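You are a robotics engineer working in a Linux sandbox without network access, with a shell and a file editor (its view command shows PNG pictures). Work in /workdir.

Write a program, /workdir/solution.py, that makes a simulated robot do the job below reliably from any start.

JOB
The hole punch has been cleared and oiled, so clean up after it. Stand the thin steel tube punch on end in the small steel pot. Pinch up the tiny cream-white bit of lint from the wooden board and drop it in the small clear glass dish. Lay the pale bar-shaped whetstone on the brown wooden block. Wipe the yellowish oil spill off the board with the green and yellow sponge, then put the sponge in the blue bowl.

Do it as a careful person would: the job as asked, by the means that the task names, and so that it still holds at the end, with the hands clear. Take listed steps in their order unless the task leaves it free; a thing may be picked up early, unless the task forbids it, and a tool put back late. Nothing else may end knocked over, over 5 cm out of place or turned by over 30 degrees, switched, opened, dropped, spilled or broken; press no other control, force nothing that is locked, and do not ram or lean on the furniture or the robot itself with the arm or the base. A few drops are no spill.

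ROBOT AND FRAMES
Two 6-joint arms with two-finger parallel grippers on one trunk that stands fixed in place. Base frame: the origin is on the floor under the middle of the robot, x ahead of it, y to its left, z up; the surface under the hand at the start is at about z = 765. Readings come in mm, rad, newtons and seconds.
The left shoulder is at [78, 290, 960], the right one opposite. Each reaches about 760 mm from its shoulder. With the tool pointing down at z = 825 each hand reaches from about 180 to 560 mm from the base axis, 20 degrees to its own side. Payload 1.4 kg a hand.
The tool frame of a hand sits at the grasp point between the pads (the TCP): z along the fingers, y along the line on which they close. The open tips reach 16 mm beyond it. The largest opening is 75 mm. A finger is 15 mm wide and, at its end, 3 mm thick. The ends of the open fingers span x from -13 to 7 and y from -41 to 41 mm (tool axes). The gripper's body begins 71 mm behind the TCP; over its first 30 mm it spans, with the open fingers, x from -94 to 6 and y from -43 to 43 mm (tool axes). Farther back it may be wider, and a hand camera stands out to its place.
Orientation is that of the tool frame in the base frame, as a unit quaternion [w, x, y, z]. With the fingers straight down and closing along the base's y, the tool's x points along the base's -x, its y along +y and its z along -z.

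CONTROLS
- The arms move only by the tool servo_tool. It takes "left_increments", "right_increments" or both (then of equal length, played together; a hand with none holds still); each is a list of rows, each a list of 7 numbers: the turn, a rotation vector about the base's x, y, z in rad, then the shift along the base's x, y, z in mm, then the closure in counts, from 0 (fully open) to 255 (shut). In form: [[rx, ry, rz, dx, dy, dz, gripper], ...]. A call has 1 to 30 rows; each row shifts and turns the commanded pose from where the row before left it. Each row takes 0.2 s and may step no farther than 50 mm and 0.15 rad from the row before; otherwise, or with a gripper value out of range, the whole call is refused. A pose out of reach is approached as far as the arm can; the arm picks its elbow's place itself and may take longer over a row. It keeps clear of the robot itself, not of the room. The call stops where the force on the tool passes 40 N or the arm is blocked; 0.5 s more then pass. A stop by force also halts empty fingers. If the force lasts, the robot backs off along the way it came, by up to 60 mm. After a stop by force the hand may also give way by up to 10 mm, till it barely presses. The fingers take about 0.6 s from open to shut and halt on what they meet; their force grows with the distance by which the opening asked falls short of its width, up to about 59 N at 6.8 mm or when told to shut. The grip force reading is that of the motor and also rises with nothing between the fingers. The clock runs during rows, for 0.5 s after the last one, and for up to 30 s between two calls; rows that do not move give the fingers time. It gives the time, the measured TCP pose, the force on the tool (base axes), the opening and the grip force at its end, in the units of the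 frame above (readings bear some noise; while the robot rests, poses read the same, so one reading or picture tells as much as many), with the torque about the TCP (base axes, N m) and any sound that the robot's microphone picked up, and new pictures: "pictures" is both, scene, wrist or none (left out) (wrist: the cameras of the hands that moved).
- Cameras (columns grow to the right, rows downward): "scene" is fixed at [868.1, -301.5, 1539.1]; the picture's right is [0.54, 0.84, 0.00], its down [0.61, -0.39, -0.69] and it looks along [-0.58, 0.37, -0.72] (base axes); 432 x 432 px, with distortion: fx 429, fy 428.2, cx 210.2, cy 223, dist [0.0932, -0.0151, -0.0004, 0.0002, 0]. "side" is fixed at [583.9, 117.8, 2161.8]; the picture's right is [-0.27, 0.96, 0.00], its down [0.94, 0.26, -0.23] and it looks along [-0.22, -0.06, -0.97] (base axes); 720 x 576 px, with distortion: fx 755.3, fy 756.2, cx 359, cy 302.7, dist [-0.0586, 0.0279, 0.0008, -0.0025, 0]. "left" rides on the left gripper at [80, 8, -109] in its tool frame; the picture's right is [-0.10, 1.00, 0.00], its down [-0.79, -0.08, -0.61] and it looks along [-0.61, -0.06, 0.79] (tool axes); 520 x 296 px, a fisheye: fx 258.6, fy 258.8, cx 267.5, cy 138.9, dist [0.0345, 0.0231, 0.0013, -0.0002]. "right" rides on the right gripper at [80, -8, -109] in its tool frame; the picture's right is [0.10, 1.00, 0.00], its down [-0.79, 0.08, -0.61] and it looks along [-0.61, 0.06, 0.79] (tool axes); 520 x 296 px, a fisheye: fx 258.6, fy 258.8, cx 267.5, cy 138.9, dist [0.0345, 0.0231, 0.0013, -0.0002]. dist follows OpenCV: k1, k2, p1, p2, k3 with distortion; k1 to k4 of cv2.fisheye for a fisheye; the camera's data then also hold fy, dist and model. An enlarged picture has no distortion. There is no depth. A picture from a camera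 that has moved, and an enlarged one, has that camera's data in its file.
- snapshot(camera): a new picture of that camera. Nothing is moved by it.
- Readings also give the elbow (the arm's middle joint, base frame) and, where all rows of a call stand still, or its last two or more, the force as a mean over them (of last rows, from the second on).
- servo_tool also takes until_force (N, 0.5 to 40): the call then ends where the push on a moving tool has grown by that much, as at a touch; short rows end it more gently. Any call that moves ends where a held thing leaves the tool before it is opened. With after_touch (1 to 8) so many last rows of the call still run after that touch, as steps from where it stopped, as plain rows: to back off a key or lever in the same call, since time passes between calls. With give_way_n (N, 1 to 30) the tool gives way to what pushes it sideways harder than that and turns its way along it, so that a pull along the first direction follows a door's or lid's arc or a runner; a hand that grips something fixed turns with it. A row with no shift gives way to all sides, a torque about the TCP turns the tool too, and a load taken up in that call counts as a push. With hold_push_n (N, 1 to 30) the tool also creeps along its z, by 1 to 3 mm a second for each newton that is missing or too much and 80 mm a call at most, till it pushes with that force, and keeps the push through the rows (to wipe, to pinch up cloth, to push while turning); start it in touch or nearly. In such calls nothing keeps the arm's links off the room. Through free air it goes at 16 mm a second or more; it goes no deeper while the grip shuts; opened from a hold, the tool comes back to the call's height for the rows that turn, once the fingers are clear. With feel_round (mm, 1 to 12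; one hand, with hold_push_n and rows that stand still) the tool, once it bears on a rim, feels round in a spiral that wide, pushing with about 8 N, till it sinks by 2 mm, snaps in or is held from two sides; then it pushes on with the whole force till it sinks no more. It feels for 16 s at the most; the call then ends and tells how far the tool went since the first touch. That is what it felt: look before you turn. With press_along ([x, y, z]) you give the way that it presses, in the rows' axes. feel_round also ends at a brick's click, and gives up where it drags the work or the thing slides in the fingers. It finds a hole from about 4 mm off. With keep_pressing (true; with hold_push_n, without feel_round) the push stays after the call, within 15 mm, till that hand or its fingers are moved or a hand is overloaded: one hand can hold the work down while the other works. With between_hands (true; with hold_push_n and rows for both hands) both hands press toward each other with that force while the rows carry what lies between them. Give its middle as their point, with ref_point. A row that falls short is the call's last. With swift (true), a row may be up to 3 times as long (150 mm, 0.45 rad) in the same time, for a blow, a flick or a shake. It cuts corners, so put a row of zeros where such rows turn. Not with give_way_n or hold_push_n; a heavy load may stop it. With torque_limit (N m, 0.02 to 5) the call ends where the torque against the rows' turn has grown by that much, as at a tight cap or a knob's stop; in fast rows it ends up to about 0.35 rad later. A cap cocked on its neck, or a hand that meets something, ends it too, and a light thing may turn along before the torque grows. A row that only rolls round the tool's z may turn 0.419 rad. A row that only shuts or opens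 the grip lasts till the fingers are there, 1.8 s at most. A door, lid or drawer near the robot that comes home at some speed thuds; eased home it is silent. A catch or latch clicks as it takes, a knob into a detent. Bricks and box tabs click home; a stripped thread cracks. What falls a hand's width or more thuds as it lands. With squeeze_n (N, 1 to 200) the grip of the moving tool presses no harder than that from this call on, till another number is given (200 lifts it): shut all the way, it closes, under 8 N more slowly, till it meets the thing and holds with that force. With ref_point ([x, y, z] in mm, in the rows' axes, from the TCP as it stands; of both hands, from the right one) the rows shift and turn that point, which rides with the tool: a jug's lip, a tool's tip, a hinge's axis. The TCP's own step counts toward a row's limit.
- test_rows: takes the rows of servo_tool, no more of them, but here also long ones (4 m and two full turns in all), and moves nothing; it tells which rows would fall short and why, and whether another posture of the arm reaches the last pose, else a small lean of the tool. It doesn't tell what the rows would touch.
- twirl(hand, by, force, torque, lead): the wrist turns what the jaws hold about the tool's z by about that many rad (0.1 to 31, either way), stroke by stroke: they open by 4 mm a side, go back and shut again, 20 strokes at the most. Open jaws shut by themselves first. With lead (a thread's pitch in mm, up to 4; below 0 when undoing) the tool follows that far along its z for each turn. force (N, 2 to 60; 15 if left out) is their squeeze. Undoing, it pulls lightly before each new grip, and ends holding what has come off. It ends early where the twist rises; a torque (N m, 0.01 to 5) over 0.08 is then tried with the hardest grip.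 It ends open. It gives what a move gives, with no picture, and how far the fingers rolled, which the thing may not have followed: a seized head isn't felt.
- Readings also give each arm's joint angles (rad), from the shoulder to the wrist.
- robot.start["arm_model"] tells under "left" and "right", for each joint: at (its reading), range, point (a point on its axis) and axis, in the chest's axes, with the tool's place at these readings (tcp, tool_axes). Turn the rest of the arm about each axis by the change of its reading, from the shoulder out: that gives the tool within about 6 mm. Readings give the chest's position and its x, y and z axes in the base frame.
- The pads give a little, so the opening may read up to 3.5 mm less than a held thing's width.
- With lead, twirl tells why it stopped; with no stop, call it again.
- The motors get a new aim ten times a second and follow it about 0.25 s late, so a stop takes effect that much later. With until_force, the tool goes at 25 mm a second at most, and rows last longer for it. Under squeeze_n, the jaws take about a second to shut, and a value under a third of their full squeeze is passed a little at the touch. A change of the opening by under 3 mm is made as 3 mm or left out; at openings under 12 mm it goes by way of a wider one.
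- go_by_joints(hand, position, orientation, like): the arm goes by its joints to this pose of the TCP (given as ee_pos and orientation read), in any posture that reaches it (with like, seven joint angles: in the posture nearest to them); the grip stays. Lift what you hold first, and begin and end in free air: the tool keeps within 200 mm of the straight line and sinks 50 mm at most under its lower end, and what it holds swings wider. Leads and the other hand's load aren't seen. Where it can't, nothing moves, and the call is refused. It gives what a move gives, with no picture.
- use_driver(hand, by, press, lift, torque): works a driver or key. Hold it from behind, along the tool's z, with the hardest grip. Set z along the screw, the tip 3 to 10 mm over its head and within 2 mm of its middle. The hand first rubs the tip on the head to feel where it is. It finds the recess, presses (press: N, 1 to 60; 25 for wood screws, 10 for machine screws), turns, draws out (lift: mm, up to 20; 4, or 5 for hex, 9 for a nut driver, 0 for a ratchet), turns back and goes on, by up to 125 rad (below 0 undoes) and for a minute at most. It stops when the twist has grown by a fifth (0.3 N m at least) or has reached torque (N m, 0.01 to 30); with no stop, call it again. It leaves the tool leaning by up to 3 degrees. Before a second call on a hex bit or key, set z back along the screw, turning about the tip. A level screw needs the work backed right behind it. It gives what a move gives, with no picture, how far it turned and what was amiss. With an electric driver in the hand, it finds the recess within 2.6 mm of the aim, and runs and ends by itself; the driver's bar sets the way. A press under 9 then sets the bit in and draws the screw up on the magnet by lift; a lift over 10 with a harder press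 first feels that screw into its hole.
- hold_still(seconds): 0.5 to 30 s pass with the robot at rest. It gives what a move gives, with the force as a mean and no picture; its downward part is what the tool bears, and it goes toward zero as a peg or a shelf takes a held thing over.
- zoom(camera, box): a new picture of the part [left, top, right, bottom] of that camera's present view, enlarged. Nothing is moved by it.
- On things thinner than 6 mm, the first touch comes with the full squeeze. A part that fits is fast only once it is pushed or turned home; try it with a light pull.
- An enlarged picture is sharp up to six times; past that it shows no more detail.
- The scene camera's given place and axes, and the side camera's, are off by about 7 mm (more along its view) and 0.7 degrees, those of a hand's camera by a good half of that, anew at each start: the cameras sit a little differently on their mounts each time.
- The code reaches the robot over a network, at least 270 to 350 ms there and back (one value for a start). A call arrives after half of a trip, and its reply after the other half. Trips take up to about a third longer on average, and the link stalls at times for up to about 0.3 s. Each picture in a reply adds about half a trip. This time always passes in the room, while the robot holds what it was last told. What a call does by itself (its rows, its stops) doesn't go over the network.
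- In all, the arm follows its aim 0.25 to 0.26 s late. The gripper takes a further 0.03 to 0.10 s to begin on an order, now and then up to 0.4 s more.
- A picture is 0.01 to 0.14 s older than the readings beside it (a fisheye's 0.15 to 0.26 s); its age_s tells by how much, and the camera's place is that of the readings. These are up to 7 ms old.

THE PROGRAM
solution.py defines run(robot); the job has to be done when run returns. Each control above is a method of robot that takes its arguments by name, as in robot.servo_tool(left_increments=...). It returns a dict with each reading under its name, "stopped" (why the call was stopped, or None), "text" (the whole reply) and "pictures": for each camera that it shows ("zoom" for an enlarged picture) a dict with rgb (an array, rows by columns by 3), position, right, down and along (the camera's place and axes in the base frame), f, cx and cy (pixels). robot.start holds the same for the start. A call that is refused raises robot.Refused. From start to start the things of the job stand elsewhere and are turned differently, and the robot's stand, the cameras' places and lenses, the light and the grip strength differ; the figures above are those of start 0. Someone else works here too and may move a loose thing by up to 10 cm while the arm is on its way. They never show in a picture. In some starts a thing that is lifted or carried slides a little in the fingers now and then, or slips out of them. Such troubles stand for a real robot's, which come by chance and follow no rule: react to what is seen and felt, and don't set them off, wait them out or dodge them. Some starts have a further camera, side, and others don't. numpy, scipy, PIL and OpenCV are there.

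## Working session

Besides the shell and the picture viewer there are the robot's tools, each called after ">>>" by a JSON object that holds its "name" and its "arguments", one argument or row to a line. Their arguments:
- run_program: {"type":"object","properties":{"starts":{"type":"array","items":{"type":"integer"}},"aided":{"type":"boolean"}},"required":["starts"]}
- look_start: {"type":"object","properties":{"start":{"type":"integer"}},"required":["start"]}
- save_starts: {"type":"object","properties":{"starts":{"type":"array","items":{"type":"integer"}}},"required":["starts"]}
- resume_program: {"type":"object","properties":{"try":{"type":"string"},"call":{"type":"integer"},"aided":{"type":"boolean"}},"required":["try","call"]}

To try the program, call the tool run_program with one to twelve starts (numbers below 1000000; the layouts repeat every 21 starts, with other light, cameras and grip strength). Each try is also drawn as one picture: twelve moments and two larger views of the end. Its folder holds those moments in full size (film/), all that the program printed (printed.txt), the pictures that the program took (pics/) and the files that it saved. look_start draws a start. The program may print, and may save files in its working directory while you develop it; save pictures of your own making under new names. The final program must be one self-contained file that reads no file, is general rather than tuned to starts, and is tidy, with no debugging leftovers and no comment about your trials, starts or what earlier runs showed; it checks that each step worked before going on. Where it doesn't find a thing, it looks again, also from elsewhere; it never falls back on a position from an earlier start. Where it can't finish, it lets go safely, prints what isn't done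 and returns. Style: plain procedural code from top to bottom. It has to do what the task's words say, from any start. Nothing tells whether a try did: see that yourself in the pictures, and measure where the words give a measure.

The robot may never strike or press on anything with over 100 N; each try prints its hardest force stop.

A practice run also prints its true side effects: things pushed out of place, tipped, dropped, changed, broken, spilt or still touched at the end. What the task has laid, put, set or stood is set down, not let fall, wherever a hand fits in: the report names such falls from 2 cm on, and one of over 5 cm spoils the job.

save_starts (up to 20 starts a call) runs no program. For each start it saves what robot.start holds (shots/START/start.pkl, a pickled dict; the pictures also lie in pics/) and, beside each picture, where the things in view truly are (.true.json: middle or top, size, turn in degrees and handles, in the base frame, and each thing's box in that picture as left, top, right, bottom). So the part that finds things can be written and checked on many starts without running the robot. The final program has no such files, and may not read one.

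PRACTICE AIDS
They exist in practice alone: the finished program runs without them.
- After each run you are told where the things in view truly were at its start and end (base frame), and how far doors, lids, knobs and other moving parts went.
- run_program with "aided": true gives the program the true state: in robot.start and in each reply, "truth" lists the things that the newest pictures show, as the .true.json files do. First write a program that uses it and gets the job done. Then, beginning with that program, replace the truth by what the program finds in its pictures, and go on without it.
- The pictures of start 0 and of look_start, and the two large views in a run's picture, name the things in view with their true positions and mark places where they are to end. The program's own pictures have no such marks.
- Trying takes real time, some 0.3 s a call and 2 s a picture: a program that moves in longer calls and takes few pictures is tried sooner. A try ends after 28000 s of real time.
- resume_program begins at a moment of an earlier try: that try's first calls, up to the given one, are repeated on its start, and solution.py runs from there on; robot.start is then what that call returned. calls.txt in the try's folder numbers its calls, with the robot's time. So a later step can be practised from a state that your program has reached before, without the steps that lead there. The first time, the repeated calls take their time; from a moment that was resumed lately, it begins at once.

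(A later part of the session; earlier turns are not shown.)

>>> {"name": "run_program", "arguments": {
  "starts": [200013,210500,221001,231502,242003,252504,263005,273506,284007,294508,305009,315510]
}}

```text
start 200013: the program ran to its end; ended at 314 s after 144 calls; force stops 0; side effects: none; picture: runs/058_start200013/film.png
truly, at the start (base frame, mm): fine hole punch middle [368.0, -290.0, 768.0], turned 64.0 degrees; tool pot middle [611.0, -233.0, 793.0], turned -69.0 degrees; glass dish middle [500.0, -37.0, 774.0], turned -90.0 degrees; whetstone middle [599.0, 80.0, 788.0], turned 0.0 degrees; burnishing block middle [613.0, -115.0, 776.0], turned -144.0 degrees; sponge middle [352.0, 279.0, 781.0]; water bowl middle [598.0, 275.0, 793.0], turned -159.0 degrees; steel rule middle [584.0, 398.0, 762.0], turned 14.0 degrees
truly, at the end (base frame, mm): fine hole punch middle [612.0, -244.0, 804.0], turned -139.0 degrees; tool pot middle [612.0, -232.0, 793.0], turned -69.0 degrees; bit of lint middle [502.0, -38.0, 773.0], turned -81.0 degrees; glass dish middle [500.0, -37.0, 774.0], turned -90.0 degrees; whetstone middle [613.0, -108.0, 809.0], turned 25.0 degrees; burnishing block middle [613.0, -115.0, 776.0], turned -144.0 degrees; sponge middle [600.0, 274.0, 800.0]; water bowl middle [598.0, 275.0, 793.0], turned -159.0 degrees; stitched belt middle [415.0, -520.0, 775.0], its own corners [[394.0, -34.0, 766.0], [350.0, -1016.0, 770.0], [466.0, -793.0, 779.0], [429.0, -366.0, 766.0]], 100% lying open; brown paper middle [420.0, 751.0, 769.0], its own corners [[348.0, 810.0, 774.0], [388.0, 676.0, 780.0], [478.0, 687.0, 785.0], [463.0, 835.0, 774.0]], 100% lying open; belt blank middle [488.0, -615.0, 734.0],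 its own corners [[911.0, -614.0, 771.0], [273.0, -616.0, 758.0], [276.0, -535.0, 464.0], [912.0, -632.0, 772.0]], 100% lying open; belt blank middle [494.0, -607.0, 728.0], its own corners [[847.0, -580.0, 768.0], [247.0, -585.0, 436.0], [266.0, -633.0, 751.0], [936.0, -604.0, 770.0]], 100% lying open; belt blank middle [474.0, -657.0, 721.0], its own corners [[900.0, -634.0, 773.0], [240.0, -617.0, 418.0], [245.0, -668.0, 715.0], [470.0, -681.0, 779.0]], 100% lying open; cobbler's hammer middle [501.0, -448.0, 778.0], turned 46.0 degrees; belt blank middle [509.0, -572.0, 726.0], its own corners [[627.0, -539.0, 781.0], [461.0, -604.0, 797.0], [289.0, -529.0, 424.0], [961.0, -578.0, 764.0]], 100% lying open; belt blank middle [451.0, -698.0, 716.0], its own corners [[718.0, -548.0, 785.0], [224.0, -658.0, 366.0], [632.0, -768.0, 777.0], [700.0, -758.0, 778.0]], 99% lying open
truly, parts that move: spark wheel turns from 0 (shut) to 360 (open) degrees: -0 at the start, -0 to -0 on the way, -0 at the end; gas lever slides from 0 (shut) to 3 (open) mm: -0 at the start, -0 to -0 on the way, -0 at the end
All done.

start 210500: the program ran to its end; ended at 329 s after 151 calls; force stops 0; side effects: none; picture: runs/058_start210500/film.png
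truly, at the start (base frame, mm): fine hole punch middle [368.0, -190.0, 768.0], turned 64.0 degrees; tool pot middle [527.0, -173.0, 790.0], turned -16.0 degrees; glass dish middle [500.0, 63.0, 774.0], turned -90.0 degrees; whetstone middle [599.0, 180.0, 788.0], turned 0.0 degrees; burnishing block middle [638.0, 6.0, 776.0], turned -32.0 degrees; sponge middle [414.0, 359.0, 781.0]; water bowl middle [569.0, 344.0, 793.0], turned -21.0 degrees; cobbler's hammer middle [501.0, -348.0, 778.0], turned 46.0 degrees
truly, at the end (base frame, mm): fine hole punch middle [544.0, -169.0, 807.0], turned 15.0 degrees; tool pot middle [527.0, -173.0, 790.0], turned -16.0 degrees; bit of lint middle [506.0, 60.0, 773.0], turned -91.0 degrees; glass dish middle [500.0, 63.0, 774.0], turned -90.0 degrees; whetstone middle [644.0, 2.0, 809.0], turned -29.0 degrees; burnishing block middle [638.0, 6.0, 776.0], turned -32.0 degrees; sponge middle [571.0, 344.0, 799.0]; water bowl middle [569.0, 344.0, 793.0], turned -21.0 degrees; stitched belt middle [415.0, -420.0, 775.0], its own corners [[394.0, 66.0, 766.0], [350.0, -916.0, 770.0], [466.0, -693.0, 779.0], [429.0, -266.0, 766.0]], 100% lying open; belt blank middle [451.0, -598.0, 716.0], its own corners [[719.0, -448.0, 785.0], [224.0, -558.0, 366.0], [632.0, -668.0, 777.0], [700.0, -658.0, 778.0]], 99% lying open; belt blank middle [474.0, -557.0, 721.0], its own corners [[900.0, -534.0, 773.0], [240.0, -517.0, 418.0], [245.0, -568.0, 715.0], [470.0, -581.0, 779.0]], 100% lying open; belt blank middle [488.0, -515.0, 734.0], its own corners [[911.0, -514.0, 771.0], [273.0, -516.0, 758.0], [276.0, -435.0, 464.0], [912.0, -532.0, 772.0]], 100% lying open; belt blank middle [494.0, -507.0, 728.0], its own corners [[847.0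, -480.0, 768.0], [247.0, -485.0, 436.0], [266.0, -533.0, 751.0], [936.0, -504.0, 770.0]], 100% lying open; belt blank middle [498.0, -571.0, 730.0], its own corners [[915.0, -544.0, 772.0], [232.0, -534.0, 436.0], [230.0, -584.0, 670.0], [400.0, -608.0, 782.0]], 100% lying open; belt blank middle [487.0, -572.0, 720.0], its own corners [[920.0, -575.0, 769.0], [266.0, -452.0, 442.0], [345.0, -613.0, 772.0], [801.0, -607.0, 767.0]], 100% lying open; belt blank middle [495.0, -541.0, 724.0], its own corners [[948.0, -555.0, 771.0], [260.0, -466.0, 409.0], [253.0, -482.0, 406.0], [587.0, -568.0, 779.0]], 100% lying open
truly, parts that move: spark wheel turns from 0 (shut) to 360 (open) degrees: -0 at the start, -0 to -0 on the way, -0 at the end; gas lever slides from 0 (shut) to 3 (open) mm: -0 at the start, -0 to -0 on the way, -0 at the end
All done.

start 221001: the program ran to its end; ended at 1459 s after 491 calls; force stops 0; side effects: none; picture: runs/058_start221001/film.png
truly, at the start (base frame, mm): fine hole punch middle [368.0, -240.0, 768.0], turned 64.0 degrees; tool pot middle [511.0, -217.0, 790.0], turned -17.0 degrees; glass dish middle [500.0, 13.0, 774.0], turned -90.0 degrees; whetstone middle [599.0, 130.0, 788.0], turned 0.0 degrees; burnishing block middle [636.0, -95.0, 776.0], turned -8.0 degrees; sponge middle [326.0, 261.0, 781.0]; water bowl middle [570.0, 236.0, 793.0], turned -178.0 degrees
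truly, at the end (base frame, mm): fine hole punch middle [528.0, -215.0, 807.0], turned 15.0 degrees; tool pot middle [511.0, -217.0, 790.0], turned -17.0 degrees; bit of lint middle [502.0, 11.0, 773.0], turned -75.0 degrees; glass dish middle [500.0, 13.0, 774.0], turned -90.0 degrees; whetstone middle [599.0, 130.0, 788.0], turned 0.0 degrees; burnishing block middle [636.0, -95.0, 776.0], turned -8.0 degrees; sponge middle [570.0, 249.0, 802.0]; water bowl middle [570.0, 236.0, 793.0], turned -178.0 degrees; stitched belt middle [415.0, -470.0, 775.0], its own corners [[394.0, 16.0, 766.0], [350.0, -966.0, 770.0], [466.0, -743.0, 779.0], [430.0, -316.0, 766.0]], 100% lying open; belt blank middle [488.0, -565.0, 734.0], its own corners [[911.0, -563.0, 771.0], [273.0, -566.0, 758.0], [276.0, -485.0, 464.0], [912.0, -581.0, 772.0]], 100% lying open; belt blank middle [451.0, -648.0, 716.0], its own corners [[719.0, -498.0, 785.0], [224.0, -608.0, 366.0], [632.0, -718.0, 777.0], [700.0, -707.0, 778.0]], 99% lying open; belt blank middle [474.0, -607.0, 721.0], its own corners [[900.0, -584.0, 773.0], [240.0, -567.0, 418.0], [245.0, -618.0, 715.0], [470.0, -631.0, 779.0]], 100% lying open; belt blank middle [494.0, -557.0, 728.0], its own corners [[848.0, -530.0, 768.0], [247.0, -535.0, 436.0], [266.0, -583.0, 751.0], [937.0, -554.0, 770.0]], 100% lying open; belt blank middle [498.0, -621.0, 730.0], its own corners [[915.0, -594.0, 772.0], [232.0, -584.0, 436.0], [230.0, -634.0, 670.0], [400.0, -658.0, 782.0]], 100% lying open; belt blank middle [495.0, -591.0, 724.0], its own corners [[949.0, -605.0, 771.0], [260.0, -516.0, 409.0], [253.0, -532.0, 406.0], [587.0, -618.0, 779.0]], 100% lying open; belt blank middle [500.0, -584.0, 731.0], its own corners [[926.0, -572.0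, 770.0], [276.0, -478.0, 482.0], [269.0, -577.0, 671.0], [808.0, -606.0, 767.0]], 100% lying open
truly, parts that move: gas lever slides from 0 (shut) to 3 (open) mm: -0 at the start, -0 to -0 on the way, -0 at the end; spark wheel turns from 0 (shut) to 360 (open) degrees: -0 at the start, -0 to -0 on the way, -0 at the end
Setback with the stone: the stone or the block is out of reach
Setback with the stone: the stone or the block is out of reach
Setback with the stone: the stone or the block is out of reach
Setback with the stone: the stone or the block is out of reach
Setback with the stone: the stone or the block is out of reach
Setback with the stone: the stone or the block is out of reach
Setback with the stone: the stone or the block is out of reach
Setback with the stone: the stone or the block is out of reach
Not done: the stone is not at the block

start 231502: the program ran to its end; ended at 339 s after 160 calls; force stops 0; side effects: none; picture: runs/058_start231502/film.png
truly, at the start (base frame, mm): fine hole punch middle [318.0, -290.0, 768.0], turned 64.0 degrees; tool pot middle [526.0, -244.0, 792.0], turned 32.0 degrees; glass dish middle [450.0, -37.0, 774.0], turned -90.0 degrees; whetstone middle [549.0, 80.0, 788.0], turned 0.0 degrees; burnishing block middle [566.0, -90.0, 776.0], turned 152.0 degrees; sponge middle [309.0, 284.0, 781.0]; water bowl middle [537.0, 247.0, 793.0], turned 154.0 degrees; steel rule middle [534.0, 398.0, 762.0], turned 14.0 degrees
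truly, at the end (base frame, mm): fine hole punch middle [543.0, -244.0, 808.0], turned 4.0 degrees; tool pot middle [526.0, -244.0, 792.0], turned 32.0 degrees; bit of lint middle [453.0, -33.0, 773.0], turned -83.0 degrees; glass dish middle [450.0, -35.0, 774.0], turned -87.0 degrees; whetstone middle [567.0, -83.0, 809.0], turned -63.0 degrees; burnishing block middle [566.0, -90.0, 776.0], turned 152.0 degrees; sponge middle [538.0, 247.0, 800.0]; water bowl middle [537.0, 247.0, 793.0], turned 153.0 degrees; stitched belt middle [365.0, -520.0, 775.0], its own corners [[344.0, -34.0, 766.0], [300.0, -1016.0, 770.0], [416.0, -793.0, 779.0], [380.0, -366.0, 766.0]], 100% lying open; belt blank middle [438.0, -615.0, 734.0], its own corners [[861.0, -613.0, 771.0], [223.0, -616.0, 758.0], [226.0, -535.0, 464.0], [862.0, -631.0, 772.0]], 100% lying open; belt blank middle [444.0, -607.0, 728.0], its own corners [[798.0, -580.0, 768.0], [197.0, -585.0, 436.0], [216.0, -633.0, 751.0], [887.0, -604.0, 770.0]], 100% lying open; belt blank middle [424.0, -657.0, 721.0], its own corners [[850.0, -634.0, 773.0], [190.0, -617.0, 418.0], [195.0, -668.0, 715.0], [420.0, -681.0, 779.0]], 100% lying open; belt blank middle [456.0, -609.0, 737.0], its own corners [[869.0, -587.0, 766.0], [245.0, -559.0, 505.0], [245.0, -577.0, 502.0], [629.0, -624.0, 767.0]], 100% lying open; belt blank middle [459.0, -572.0, 726.0], its own corners [[577.0, -538.0, 781.0], [411.0, -604.0, 797.0], [239.0, -529.0, 424.0], [911.0, -578.0, 764.0]], 100% lying open; belt blank middle [450.0, -634.0, 731.0], its own corners [[876.0, -622.0, 770.0], [226.0, -528.0, 482.0], [219.0, -627.0, 671.0], [758.0, -656.0, 767.0]], 100% lying open; brown paper middle [370.0, 751.0, 769.0], its own corners [[298.0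, 811.0, 774.0], [338.0, 676.0, 780.0], [428.0, 687.0, 785.0], [413.0, 835.0, 774.0]], 100% lying open
truly, parts that move: spark wheel turns from 0 (shut) to 360 (open) degrees: -0 at the start, -0 to -0 on the way, -0 at the end; gas lever slides from 0 (shut) to 3 (open) mm: -0 at the start, -0 to -0 on the way, -0 at the end
All done.

start 242003: the program ran to its end; ended at 353 s after 161 calls; force stops 0; side effects: none; picture: runs/058_start242003/film.png
truly, at the start (base frame, mm): fine hole punch middle [318.0, -190.0, 768.0], turned 64.0 degrees; tool pot middle [561.0, -149.0, 794.0], turned -24.0 degrees; glass dish middle [450.0, 63.0, 774.0], turned -90.0 degrees; whetstone middle [549.0, 180.0, 788.0], turned 0.0 degrees; burnishing block middle [597.0, -6.0, 776.0], turned 9.0 degrees; sponge middle [380.0, 343.0, 781.0]; water bowl middle [547.0, 305.0, 793.0], turned 4.0 degrees; cobbler's hammer middle [451.0, -348.0, 778.0], turned 46.0 degrees; looped strap middle [558.0, -238.0, 774.0], its own corners [[207.0, -161.0, 762.0], [435.0, -531.0, 791.0], [717.0, -281.0, 765.0], [713.0, -127.0, 765.0]], 92% lying open; stitched belt middle [365.0, -420.0, 775.0], its own corners [[344.0, 66.0, 766.0], [300.0, -916.0, 770.0], [416.0, -693.0, 779.0], [379.0, -266.0, 766.0]], 100% lying open
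truly, at the end (base frame, mm): fine hole punch middle [580.0, -152.0, 810.0], turned 1.0 degrees; tool pot middle [562.0, -149.0, 793.0], turned -23.0 degrees; glass dish middle [449.0, 64.0, 774.0], turned -89.0 degrees; whetstone middle [592.0, -9.0, 809.0], turned -12.0 degrees; burnishing block middle [597.0, -6.0, 776.0], turned 9.0 degrees; sponge middle [549.0, 305.0, 799.0]; water bowl middle [547.0, 305.0, 793.0], turned 4.0 degrees; stitched belt middle [365.0, -420.0, 775.0], its own corners [[344.0, 66.0, 766.0], [300.0, -916.0, 770.0], [416.0, -693.0, 779.0], [379.0, -266.0, 766.0]], 100% lying open; belt blank middle [401.0, -598.0, 716.0], its own corners [[669.0, -448.0, 785.0], [174.0, -558.0, 366.0], [582.0, -668.0, 777.0], [650.0, -658.0, 778.0]], 99% lying open; belt blank middle [424.0, -557.0, 721.0], its own corners [[850.0, -534.0, 773.0], [190.0, -517.0, 418.0], [195.0, -568.0, 715.0], [420.0, -581.0, 779.0]], 100% lying open; belt blank middle [438.0, -515.0, 734.0], its own corners [[861.0, -514.0, 771.0], [223.0, -516.0, 758.0], [226.0, -435.0, 464.0], [862.0, -532.0, 772.0]], 100% lying open; belt blank middle [448.0, -571.0, 730.0], its own corners [[865.0, -544.0, 772.0], [182.0, -534.0, 436.0], [180.0, -584.0, 670.0], [350.0, -608.0, 782.0]], 100% lying open; belt blank middle [444.0, -507.0, 728.0], its own corners [[797.0, -480.0, 768.0], [197.0, -485.0, 436.0], [216.0, -533.0, 751.0], [886.0, -504.0, 770.0]], 100% lying open; belt blank middle [437.0, -572.0, 720.0], its own corners [[870.0, -575.0, 769.0], [216.0, -452.0, 442.0], [295.0, -613.0, 772.0], [751.0, -607.0, 767.0]], 100% lying open; belt blank middle [435.0, -598.0, 721.0], its own corners [[861.0, -589.0, 770.0], [194.0, -517.0, 441.0], [193.0, -534.0, 436.0], [775.0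, -630.0, 766.0]], 100% lying open; belt blank middle [445.0, -541.0, 724.0], its own corners [[898.0, -555.0, 771.0], [210.0, -466.0, 409.0], [203.0, -482.0, 406.0], [537.0, -568.0, 779.0]], 100% lying open
truly, parts that move: gas lever slides from 0 (shut) to 3 (open) mm: -0 at the start, -0 to -0 on the way, -0 at the end; spark wheel turns from 0 (shut) to 360 (open) degrees: -0 at the start, -0 to -0 on the way, -0 at the end
All done.

start 252504: the program ran to its end; ended at 392 s after 189 calls; force stops 0; side effects: none; picture: runs/058_start252504/film.png
truly, at the start (base frame, mm): fine hole punch middle [268.0, -240.0, 768.0], turned 64.0 degrees; tool pot middle [512.0, -213.0, 790.0], turned -179.0 degrees; glass dish middle [400.0, 13.0, 774.0], turned -90.0 degrees; whetstone middle [499.0, 130.0, 788.0], turned 0.0 degrees; burnishing block middle [466.0, -103.0, 776.0], turned 20.0 degrees; sponge middle [289.0, 298.0, 781.0]; water bowl middle [460.0, 305.0, 793.0], turned -153.0 degrees; looped strap middle [509.0, -283.0, 773.0], its own corners [[160.0, -205.0, 763.0], [385.0, -581.0, 791.0], [666.0, -328.0, 765.0], [667.0, -163.0, 766.0]], 96% lying open; cobbler's hammer middle [401.0, -398.0, 778.0], turned 46.0 degrees; steel rule middle [484.0, 448.0, 762.0], turned 14.0 degrees; leather scrap middle [640.0, 210.0, 766.0], turned -90.0 degrees; lighter middle [620.0, 300.0, 770.0], turned -90.0 degrees; oily skewer middle [620.0, -50.0, 766.0], turned -90.0 degrees; short skewer middle [650.0, 50.0, 766.0], turned -90.0 degrees
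truly, at the end (base frame, mm): fine hole punch middle [530.0, -211.0, 808.0], turned 19.0 degrees; tool pot middle [512.0, -213.0, 790.0], turned -179.0 degrees; bit of lint middle [403.0, 13.0, 773.0], turned -111.0 degrees; glass dish middle [400.0, 13.0, 774.0], turned -90.0 degrees; whetstone middle [463.0, -101.0, 809.0], turned -27.0 degrees; burnishing block middle [466.0, -103.0, 776.0], turned 20.0 degrees; sponge middle [460.0, 304.0, 801.0]; water bowl middle [460.0, 305.0, 793.0], turned -153.0 degrees; stitched belt middle [315.0, -470.0, 775.0], its own corners [[294.0, 16.0, 766.0], [250.0, -966.0, 770.0], [366.0, -743.0, 779.0], [329.0, -316.0, 766.0]], 100% lying open; belt blank middle [388.0, -565.0, 734.0], its own corners [[811.0, -564.0, 771.0], [173.0, -566.0, 758.0], [176.0, -485.0, 464.0], [812.0, -582.0, 772.0]], 100% lying open; belt blank middle [394.0, -557.0, 728.0], its own corners [[747.0, -530.0, 768.0], [147.0, -535.0, 436.0], [166.0, -583.0, 751.0], [836.0, -554.0, 770.0]], 100% lying open; belt blank middle [374.0, -607.0, 721.0], its own corners [[800.0, -584.0, 773.0], [140.0, -567.0, 418.0], [145.0, -618.0, 715.0], [370.0, -631.0, 779.0]], 100% lying open; belt blank middle [406.0, -559.0, 737.0], its own corners [[819.0, -537.0, 766.0], [195.0, -509.0, 505.0], [195.0, -527.0, 502.0], [579.0, -574.0, 767.0]], 100% lying open; belt blank middle [399.0, -584.0, 731.0], its own corners [[825.0, -572.0, 770.0], [176.0, -478.0, 482.0], [169.0, -577.0, 671.0], [708.0, -606.0, 767.0]], 100% lying open; belt blank middle [398.0, -621.0, 730.0], its own corners [[815.0, -594.0, 772.0], [132.0, -584.0, 436.0], [130.0, -634.0, 670.0], [300.0, -658.0, 782.0]], 100% lying open; belt blank middle [395.0, -591.0, 724.0], its own corners [[848.0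, -605.0, 771.0], [160.0, -516.0, 409.0], [153.0, -532.0, 406.0], [487.0, -618.0, 779.0]], 100% lying open
truly, parts that move: gas lever slides from 0 (shut) to 3 (open) mm: -0 at the start, -0 to -0 on the way, -0 at the end; spark wheel turns from 0 (shut) to 360 (open) degrees: -0 at the start, -0 to -0 on the way, -0 at the end
Setback with the lint: the lint left the fingers
All done.

start 263005: the program ran to its end; ended at 301 s after 143 calls; force stops 0; side effects: none; picture: runs/058_start263005/film.png
truly, at the start (base frame, mm): fine hole punch middle [318.0, -190.0, 768.0], turned 64.0 degrees; tool pot middle [548.0, -146.0, 793.0], turned 143.0 degrees; glass dish middle [450.0, 63.0, 774.0], turned -90.0 degrees; whetstone middle [549.0, 180.0, 788.0], turned 0.0 degrees; burnishing block middle [610.0, 2.0, 776.0], turned 80.0 degrees; sponge middle [316.0, 381.0, 781.0]; water bowl middle [498.0, 316.0, 793.0], turned -7.0 degrees; cobbler's hammer middle [451.0, -348.0, 778.0], turned 46.0 degrees; looped strap middle [557.0, -236.0, 773.0], its own corners [[205.0, -161.0, 762.0], [435.0, -531.0, 791.0], [718.0, -282.0, 765.0], [710.0, -125.0, 766.0]], 93% lying open; steel rule middle [534.0, 498.0, 762.0], turned 14.0 degrees; stitched belt middle [365.0, -420.0, 775.0], its own corners [[344.0, 66.0, 766.0], [300.0, -916.0, 770.0], [416.0, -693.0, 779.0], [379.0, -266.0, 766.0]], 100% lying open; lighter middle [670.0, 350.0, 770.0], turned -90.0 degrees
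truly, at the end (base frame, mm): fine hole punch middle [552.0, -163.0, 807.0], turned -113.0 degrees; tool pot middle [551.0, -145.0, 793.0], turned 145.0 degrees; bit of lint middle [453.0, 62.0, 773.0], turned -75.0 degrees; glass dish middle [450.0, 63.0, 774.0], turned -90.0 degrees; whetstone middle [609.0, 2.0, 809.0], turned -31.0 degrees; burnishing block middle [610.0, 2.0, 776.0], turned 80.0 degrees; sponge middle [498.0, 315.0, 800.0]; water bowl middle [498.0, 316.0, 793.0], turned -7.0 degrees; stitched belt middle [365.0, -420.0, 775.0], its own corners [[344.0, 66.0, 766.0], [300.0, -916.0, 770.0], [416.0, -693.0, 779.0], [379.0, -266.0, 766.0]], 100% lying open; belt blank middle [401.0, -598.0, 716.0], its own corners [[669.0, -448.0, 785.0], [174.0, -558.0, 366.0], [582.0, -668.0, 777.0], [650.0, -658.0, 778.0]], 99% lying open; belt blank middle [424.0, -557.0, 721.0], its own corners [[850.0, -534.0, 773.0], [190.0, -517.0, 418.0], [195.0, -568.0, 715.0], [420.0, -581.0, 779.0]], 100% lying open; belt blank middle [438.0, -515.0, 734.0], its own corners [[861.0, -514.0, 771.0], [223.0, -516.0, 758.0], [226.0, -435.0, 464.0], [862.0, -532.0, 772.0]], 100% lying open; belt blank middle [448.0, -571.0, 730.0], its own corners [[865.0, -544.0, 772.0], [182.0, -534.0, 436.0], [180.0, -584.0, 670.0], [350.0, -608.0, 782.0]], 100% lying open; belt blank middle [444.0, -507.0, 728.0], its own corners [[797.0, -480.0, 768.0], [197.0, -485.0, 436.0], [216.0, -533.0, 751.0], [886.0, -504.0, 770.0]], 100% lying open; belt blank middle [437.0, -572.0, 720.0], its own corners [[870.0, -575.0, 769.0], [216.0, -452.0, 442.0], [295.0, -613.0, 772.0], [751.0, -607.0, 767.0]], 100% lying open; belt blank middle [450.0, -534.0, 731.0], its own corners [[876.0, -522.0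, 770.0], [226.0, -428.0, 482.0], [219.0, -527.0, 671.0], [758.0, -556.0, 767.0]], 100% lying open
truly, parts that move: gas lever slides from 0 (shut) to 3 (open) mm: -0 at the start, -0 to -0 on the way, -0 at the end; spark wheel turns from 0 (shut) to 360 (open) degrees: -0 at the start, -0 to -0 on the way, -0 at the end
All done.

start 273506: the program ran to its end; ended at 432 s after 230 calls; force stops 0; side effects: none; picture: runs/058_start273506/film.png
truly, at the start (base frame, mm): fine hole punch middle [368.0, -290.0, 768.0], turned 64.0 degrees; tool pot middle [592.0, -272.0, 790.0], turned 12.0 degrees; glass dish middle [500.0, -37.0, 774.0], turned -90.0 degrees; whetstone middle [599.0, 80.0, 788.0], turned 0.0 degrees; burnishing block middle [628.0, -141.0, 776.0], turned -16.0 degrees; sponge middle [360.0, 273.0, 781.0]; water bowl middle [544.0, 213.0, 793.0], turned -83.0 degrees; cobbler's hammer middle [501.0, -448.0, 778.0], turned 46.0 degrees; looped strap middle [609.0, -333.0, 773.0], its own corners [[260.0, -255.0, 763.0], [485.0, -631.0, 791.0], [766.0, -378.0, 765.0], [767.0, -213.0, 766.0]], 96% lying open
truly, at the end (base frame, mm): fine hole punch middle [598.0, -271.0, 801.0], turned 6.0 degrees; tool pot middle [592.0, -272.0, 790.0], turned 12.0 degrees; bit of lint middle [501.0, -36.0, 773.0], turned -126.0 degrees; glass dish middle [500.0, -37.0, 774.0], turned -90.0 degrees; whetstone middle [624.0, -132.0, 809.0], turned -10.0 degrees; burnishing block middle [628.0, -141.0, 776.0], turned -16.0 degrees; sponge middle [546.0, 213.0, 798.0]; water bowl middle [544.0, 213.0, 793.0], turned -83.0 degrees; stitched belt middle [415.0, -520.0, 775.0], its own corners [[394.0, -34.0, 766.0], [350.0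, -1016.0, 770.0], [466.0, -793.0, 779.0], [429.0, -366.0, 766.0]], 100% lying open; belt blank middle [488.0, -615.0, 734.0], its own corners [[911.0, -614.0, 771.0], [273.0, -616.0, 758.0], [276.0, -535.0, 464.0], [912.0, -632.0, 772.0]], 100% lying open; brown paper middle [420.0, 751.0, 769.0], its own corners [[348.0, 810.0, 774.0], [388.0, 676.0, 780.0], [478.0, 687.0, 785.0], [463.0, 835.0, 774.0]], 100% lying open; belt blank middle [494.0, -607.0, 728.0], its own corners [[847.0, -580.0, 768.0], [247.0, -585.0, 436.0], [266.0, -633.0, 751.0], [936.0, -604.0, 770.0]], 100% lying open; belt blank middle [474.0, -657.0, 721.0], its own corners [[900.0, -634.0, 773.0], [240.0, -617.0, 418.0], [245.0, -668.0, 715.0], [470.0, -681.0, 779.0]], 100% lying open; belt blank middle [451.0, -698.0, 716.0], its own corners [[718.0, -548.0, 785.0], [224.0, -658.0, 366.0], [632.0, -768.0, 777.0], [700.0, -758.0, 778.0]], 99% lying open; belt blank middle [506.0, -609.0, 737.0], its own corners [[919.0, -587.0, 766.0], [295.0, -559.0, 505.0], [295.0, -577.0, 502.0], [679.0, -624.0, 767.0]], 100% lying open; belt blank middle [499.0, -634.0, 731.0], its own corners [[925.0, -622.0, 770.0], [276.0, -528.0, 482.0], [269.0, -627.0, 671.0], [808.0, -656.0, 767.0]], 100% lying open
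truly, parts that move: spark wheel turns from 0 (shut) to 360 (open) degrees: -0 at the start, -0 to -0 on the way, -0 at the end; gas lever slides from 0 (shut) to 3 (open) mm: -0 at the start, -0 to -0 on the way, -0 at the end
Setback with the lint: the lint is not between the fingers
Setback with the stone: the block is not plain to see
All done.

start 284007: the program ran to its end; ended at 336 s after 162 calls; force stops 0; side effects: none; picture: runs/058_start284007/film.png
truly, at the start (base frame, mm): fine hole punch middle [318.0, -190.0, 768.0], turned 64.0 degrees; tool pot middle [461.0, -94.0, 790.0], turned -163.0 degrees; glass dish middle [450.0, 63.0, 774.0], turned -90.0 degrees; whetstone middle [549.0, 180.0, 788.0], turned 0.0 degrees; burnishing block middle [598.0, -47.0, 776.0], turned -161.0 degrees; sponge middle [366.0, 390.0, 781.0]; water bowl middle [546.0, 365.0, 793.0], turned -111.0 degrees; steel rule middle [534.0, 498.0, 762.0], turned 14.0 degrees; cobbler's hammer middle [451.0, -348.0, 778.0], turned 46.0 degrees; looped strap middle [559.0, -233.0, 773.0], its own corners [[210.0, -155.0, 763.0], [435.0, -531.0, 791.0], [716.0, -278.0, 765.0], [717.0, -113.0, 766.0]], 96% lying open
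truly, at the end (base frame, mm): fine hole punch middle [476.0, -83.0, 808.0], turned 32.0 degrees; tool pot middle [461.0, -94.0, 790.0], turned -163.0 degrees; glass dish middle [450.0, 63.0, 774.0], turned -90.0 degrees; whetstone middle [594.0, -41.0, 809.0], turned -33.0 degrees; burnishing block middle [598.0, -47.0, 776.0], turned -161.0 degrees; sponge middle [547.0, 366.0, 800.0]; water bowl middle [546.0, 365.0, 793.0], turned -111.0 degrees; stitched belt middle [365.0, -420.0, 775.0], its own corners [[344.0, 66.0, 766.0], [300.0, -916.0, 770.0], [416.0, -693.0, 779.0], [379.0, -266.0, 766.0]], 100% lying open; belt blank middle [401.0, -598.0, 716.0], its own corners [[669.0, -448.0, 785.0], [174.0, -558.0, 366.0], [582.0, -668.0, 777.0], [650.0, -658.0, 778.0]], 99% lying open; belt blank middle [424.0, -557.0, 721.0], its own corners [[850.0, -534.0, 773.0], [190.0, -517.0, 418.0], [195.0, -568.0, 715.0], [420.0, -581.0, 779.0]], 100% lying open; belt blank middle [438.0, -515.0, 734.0], its own corners [[861.0, -514.0, 771.0], [223.0, -516.0, 758.0], [226.0, -435.0, 464.0], [862.0, -532.0, 772.0]], 100% lying open; belt blank middle [448.0, -571.0, 730.0], its own corners [[865.0, -544.0, 772.0], [182.0, -534.0, 436.0], [180.0, -584.0, 670.0], [350.0, -608.0, 782.0]], 100% lying open; belt blank middle [444.0, -507.0, 728.0], its own corners [[797.0, -480.0, 768.0], [197.0, -485.0, 436.0], [216.0, -533.0, 751.0], [886.0, -504.0, 770.0]], 100% lying open; belt blank middle [437.0, -572.0, 720.0], its own corners [[870.0, -575.0, 769.0], [216.0, -452.0, 442.0], [295.0, -613.0, 772.0], [751.0, -607.0, 767.0]], 100% lying open; belt blank middle [435.0, -598.0, 721.0], its own corners [[861.0, -589.0, 770.0], [194.0, -517.0, 441.0], [193.0, -534.0, 436.0],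 [775.0, -630.0, 766.0]], 100% lying open; belt blank middle [445.0, -541.0, 724.0], its own corners [[898.0, -555.0, 771.0], [210.0, -466.0, 409.0], [203.0, -482.0, 406.0], [537.0, -568.0, 779.0]], 100% lying open
truly, parts that move: gas lever slides from 0 (shut) to 3 (open) mm: -0 at the start, -0 to -0 on the way, -0 at the end; spark wheel turns from 0 (shut) to 360 (open) degrees: -0 at the start, -0 to -0 on the way, -0 at the end
All done.

start 294508: the program ran to its end; ended at 371 s after 189 calls; force stops 0; side effects: none; picture: runs/058_start294508/film.png
truly, at the start (base frame, mm): fine hole punch middle [368.0, -240.0, 768.0], turned 64.0 degrees; tool pot middle [636.0, -212.0, 790.0], turned -137.0 degrees; glass dish middle [500.0, 13.0, 774.0], turned -90.0 degrees; whetstone middle [599.0, 130.0, 788.0], turned 0.0 degrees; burnishing block middle [666.0, -61.0, 776.0], turned -104.0 degrees; sponge middle [403.0, 272.0, 781.0]; water bowl middle [601.0, 286.0, 793.0], turned -26.0 degrees; cobbler's hammer middle [501.0, -398.0, 778.0], turned 46.0 degrees
truly, at the end (base frame, mm): fine hole punch middle [653.0, -207.0, 808.0], turned 16.0 degrees; tool pot middle [636.0, -212.0, 790.0], turned -137.0 degrees; glass dish middle [500.0, 13.0, 774.0], turned -90.0 degrees; whetstone middle [664.0, -60.0, 809.0], turned -31.0 degrees; burnishing block middle [666.0, -61.0, 776.0], turned -104.0 degrees; sponge middle [602.0, 286.0, 801.0]; water bowl middle [601.0, 286.0, 793.0], turned -26.0 degrees; stitched belt middle [415.0, -470.0, 775.0], its own corners [[394.0, 16.0, 766.0], [350.0, -966.0, 770.0], [466.0, -743.0, 779.0], [429.0, -316.0, 766.0]], 100% lying open; belt blank middle [488.0, -565.0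, 734.0], its own corners [[911.0, -564.0, 771.0], [273.0, -566.0, 758.0], [276.0, -485.0, 464.0], [912.0, -582.0, 772.0]], 100% lying open; belt blank middle [474.0, -607.0, 721.0], its own corners [[900.0, -584.0, 773.0], [240.0, -567.0, 418.0], [245.0, -618.0, 715.0], [470.0, -631.0, 779.0]], 100% lying open; belt blank middle [451.0, -648.0, 716.0], its own corners [[719.0, -498.0, 785.0], [224.0, -608.0, 366.0], [632.0, -718.0, 777.0], [700.0, -708.0, 778.0]], 99% lying open; belt blank middle [494.0, -557.0, 728.0], its own corners [[847.0, -530.0, 768.0], [247.0, -535.0, 436.0], [266.0, -583.0, 751.0], [936.0, -554.0, 770.0]], 100% lying open; belt blank middle [498.0, -621.0, 730.0], its own corners [[915.0, -594.0, 772.0], [232.0, -584.0, 436.0], [230.0, -634.0, 670.0], [400.0, -658.0, 782.0]], 100% lying open; belt blank middle [495.0, -591.0, 724.0], its own corners [[948.0, -605.0, 771.0], [260.0, -516.0, 409.0], [253.0, -532.0, 406.0], [587.0, -618.0, 779.0]], 100% lying open; belt blank middle [499.0, -584.0, 731.0], its own corners [[925.0, -572.0, 770.0], [276.0, -478.0, 482.0], [269.0, -577.0, 671.0], [808.0, -606.0, 767.0]], 100% lying open; belt blank middle [487.0, -622.0, 720.0], its own corners [[920.0, -625.0, 769.0], [266.0, -502.0, 442.0], [345.0, -663.0, 772.0], [801.0, -657.0, 767.0]], 100% lying open
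truly, parts that move: gas lever slides from 0 (shut) to 3 (open) mm: -0 at the start, -0 to -0 on the way, -0 at the end; spark wheel turns from 0 (shut) to 360 (open) degrees: -0 at the start, -0 to -0 on the way, -0 at the end
Setback with the lint: the lint left the fingers
All done.

start 305009: the program ran to its end; ended at 502 s after 205 calls; force stops 0; side effects: work strap was pushed out of place; picture: runs/058_start305009/film.png
truly, at the start (base frame, mm): fine hole punch middle [268.0, -290.0, 768.0], turned 64.0 degrees; tool pot middle [431.0, -184.0, 790.0], turned -89.0 degrees; bit of lint middle [260.0, 0.0, 767.0], turned -90.0 degrees; glass dish middle [400.0, -37.0, 774.0], turned -90.0 degrees; whetstone middle [499.0, 80.0, 788.0], turned 0.0 degrees; burnishing block middle [570.0, -139.0, 776.0], turned -77.0 degrees; sponge middle [314.0, 246.0, 781.0]; water bowl middle [490.0, 227.0, 793.0], turned 142.0 degrees; steel rule middle [484.0, 398.0, 762.0], turned 14.0 degrees; lighter middle [620.0, 250.0, 770.0], turned -90.0 degrees; leather scrap middle [640.0, 160.0, 766.0], turned -90.0 degrees; looped strap middle [509.0, -333.0, 773.0], its own corners [[160.0, -255.0, 763.0], [385.0, -631.0, 791.0], [666.0, -377.0, 765.0], [667.0, -213.0, 766.0]], 96% lying open; oily skewer middle [620.0, -100.0, 766.0], turned -90.0 degrees; short skewer middle [650.0, 0.0, 766.0], turned -90.0 degrees; cobbler's hammer middle [401.0, -448.0, 778.0], turned 47.0 degrees; scrap of card middle [583.0, 384.0, 760.0], its own corners [[519.0, 391.0, 760.0], [524.0, 358.0, 760.0], [648.0, 377.0, 760.0], [642.0, 410.0, 760.0]], 100% lying open
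truly, at the end (base frame, mm): fine hole punch middle [435.0, -180.0, 800.0], turned -129.0 degrees; tool pot middle [432.0, -185.0, 790.0], turned -88.0 degrees; bit of lint middle [404.0, -38.0, 773.0], turned -88.0 degrees; glass dish middle [400.0, -37.0, 774.0], turned -90.0 degrees; whetstone middle [567.0, -133.0, 809.0], turned -60.0 degrees; burnishing block middle [570.0, -139.0, 776.0], turned -77.0 degrees; sponge middle [490.0, 227.0, 801.0]; water bowl middle [490.0, 227.0, 793.0], turned 142.0 degrees; stitched belt middle [315.0, -520.0, 775.0], its own corners [[295.0, -34.0, 766.0], [250.0, -1016.0, 770.0], [366.0, -793.0, 779.0], [329.0, -366.0, 766.0]], 100% lying open; brown paper middle [320.0, 751.0, 769.0], its own corners [[248.0, 811.0, 774.0], [288.0, 676.0, 780.0], [378.0, 687.0, 785.0], [363.0, 835.0, 774.0]], 100% lying open; cobbler's hammer middle [401.0, -448.0, 778.0], turned 47.0 degrees; belt blank middle [388.0, -615.0, 734.0], its own corners [[811.0, -613.0, 771.0], [173.0, -616.0, 758.0], [176.0, -535.0, 464.0], [812.0, -631.0, 772.0]], 100% lying open; belt blank middle [394.0, -607.0, 728.0], its own corners [[748.0, -580.0, 768.0], [147.0, -585.0, 436.0], [166.0, -633.0, 751.0], [837.0, -604.0, 770.0]], 100% lying open; belt blank middle [409.0, -572.0, 726.0], its own corners [[527.0, -538.0, 781.0], [361.0, -603.0, 797.0], [189.0, -529.0, 424.0], [861.0, -578.0, 764.0]], 100% lying open; belt blank middle [406.0, -609.0, 737.0], its own corners [[819.0, -587.0, 766.0], [195.0, -559.0, 505.0], [195.0, -577.0, 502.0], [579.0, -624.0, 767.0]], 100% lying open; belt blank middle [400.0, -634.0, 731.0], its own corners [[826.0, -622.0, 770.0], [176.0, -528.0, 482.0], [169.0, -627.0, 671.0], [708.0, -656.0, 767.0]], 100% lying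 open
truly, parts that move: spark wheel turns from 0 (shut) to 360 (open) degrees: -0 at the start, -0 to -0 on the way, -0 at the end; gas lever slides from 0 (shut) to 3 (open) mm: -0 at the start, -0 to -0 on the way, -0 at the end
Setback with the punch: the punch left the fingers
Setback with the punch: the punch seems to have been moved
Setback with the stone: the stone left the fingers
All done.

start 315510: the program ran to its end; ended at 308 s after 148 calls; force stops 0; side effects: none; picture: runs/058_start315510/film.png
truly, at the start (base frame, mm): fine hole punch middle [268.0, -190.0, 768.0], turned 64.0 degrees; tool pot middle [417.0, -98.0, 790.0], turned 160.0 degrees; bit of lint middle [260.0, 100.0, 767.0], turned -90.0 degrees; glass dish middle [400.0, 63.0, 774.0], turned -90.0 degrees; whetstone middle [499.0, 180.0, 788.0], turned 0.0 degrees; burnishing block middle [547.0, -2.0, 776.0], turned 88.0 degrees; sponge middle [319.0, 374.0, 781.0]; water bowl middle [515.0, 328.0, 793.0], turned 92.0 degrees; steel rule middle [484.0, 498.0, 762.0], turned 14.0 degrees; cobbler's hammer middle [401.0, -348.0, 778.0], turned 46.0 degrees; looped strap middle [509.0, -233.0, 773.0], its own corners [[160.0, -155.0, 763.0], [385.0, -531.0, 791.0], [666.0, -277.0, 765.0], [667.0, -113.0, 766.0]], 96% lying open; lighter middle [620.0, 350.0, 770.0], turned -90.0 degrees; leather scrap middle [640.0, 260.0, 766.0], turned -90.0 degrees; scrap of card middle [583.0, 484.0, 760.0], its own corners [[519.0, 490.0, 760.0], [524.0, 458.0, 760.0], [648.0, 477.0, 760.0], [643.0, 510.0, 760.0]], 100% lying open; short skewer middle [650.0, 100.0, 766.0], turned -90.0 degrees; oily skewer middle [620.0, 0.0, 766.0], turned -90.0 degrees
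truly, at the end (base frame, mm): fine hole punch middle [433.0, -88.0, 808.0], turned 30.0 degrees; tool pot middle [417.0, -98.0, 790.0], turned 160.0 degrees; bit of lint middle [403.0, 62.0, 773.0], turned -75.0 degrees; glass dish middle [400.0, 63.0, 774.0], turned -90.0 degrees; whetstone middle [547.0, -2.0, 809.0], turned -33.0 degrees; burnishing block middle [547.0, -2.0, 776.0], turned 88.0 degrees; sponge middle [516.0, 329.0, 799.0]; water bowl middle [515.0, 328.0, 793.0], turned 92.0 degrees; stitched belt middle [315.0, -420.0, 775.0], its own corners [[294.0, 66.0, 766.0], [250.0, -916.0, 770.0], [366.0, -693.0, 779.0], [329.0, -266.0, 766.0]], 100% lying open; cobbler's hammer middle [401.0, -348.0, 778.0], turned 46.0 degrees; looped strap middle [509.0, -233.0, 773.0], its own corners [[160.0, -155.0, 763.0], [385.0, -531.0, 791.0], [666.0, -278.0, 765.0], [667.0, -113.0, 766.0]], 96% lying open; belt blank middle [409.0, -472.0, 726.0], its own corners [[527.0, -439.0, 781.0], [361.0, -504.0, 797.0], [189.0, -429.0, 424.0], [861.0, -478.0, 764.0]], 100% lying open; belt blank middle [388.0, -515.0, 734.0], its own corners [[811.0, -514.0, 771.0], [173.0, -516.0, 758.0], [176.0, -435.0, 464.0], [812.0, -532.0, 772.0]], 100% lying open; belt blank middle [394.0, -507.0, 728.0], its own corners [[747.0, -480.0, 768.0], [147.0, -485.0, 436.0], [166.0, -533.0, 751.0], [836.0, -504.0, 770.0]], 100% lying open; belt blank middle [406.0, -509.0, 737.0], its own corners [[819.0, -487.0, 766.0], [195.0, -459.0, 505.0], [195.0, -477.0, 502.0], [579.0, -524.0, 767.0]], 100% lying open; belt blank middle [400.0, -512.0, 722.0], its own corners [[841.0, -507.0, 768.0], [184.0, -399.0, 433.0], [184.0, -416.0, 427.0], [842.0, -524.0, 762.0]], 100% lying open
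truly, parts that move: spark wheel turns from 0 (shut) to 360 (open) degrees: -0 at the start, -0 to -0 on the way, -0 at the end; gas lever slides from 0 (shut) to 3 (open) mm: -0 at the start, -0 to -0 on the way, -0 at the end
All done.
```

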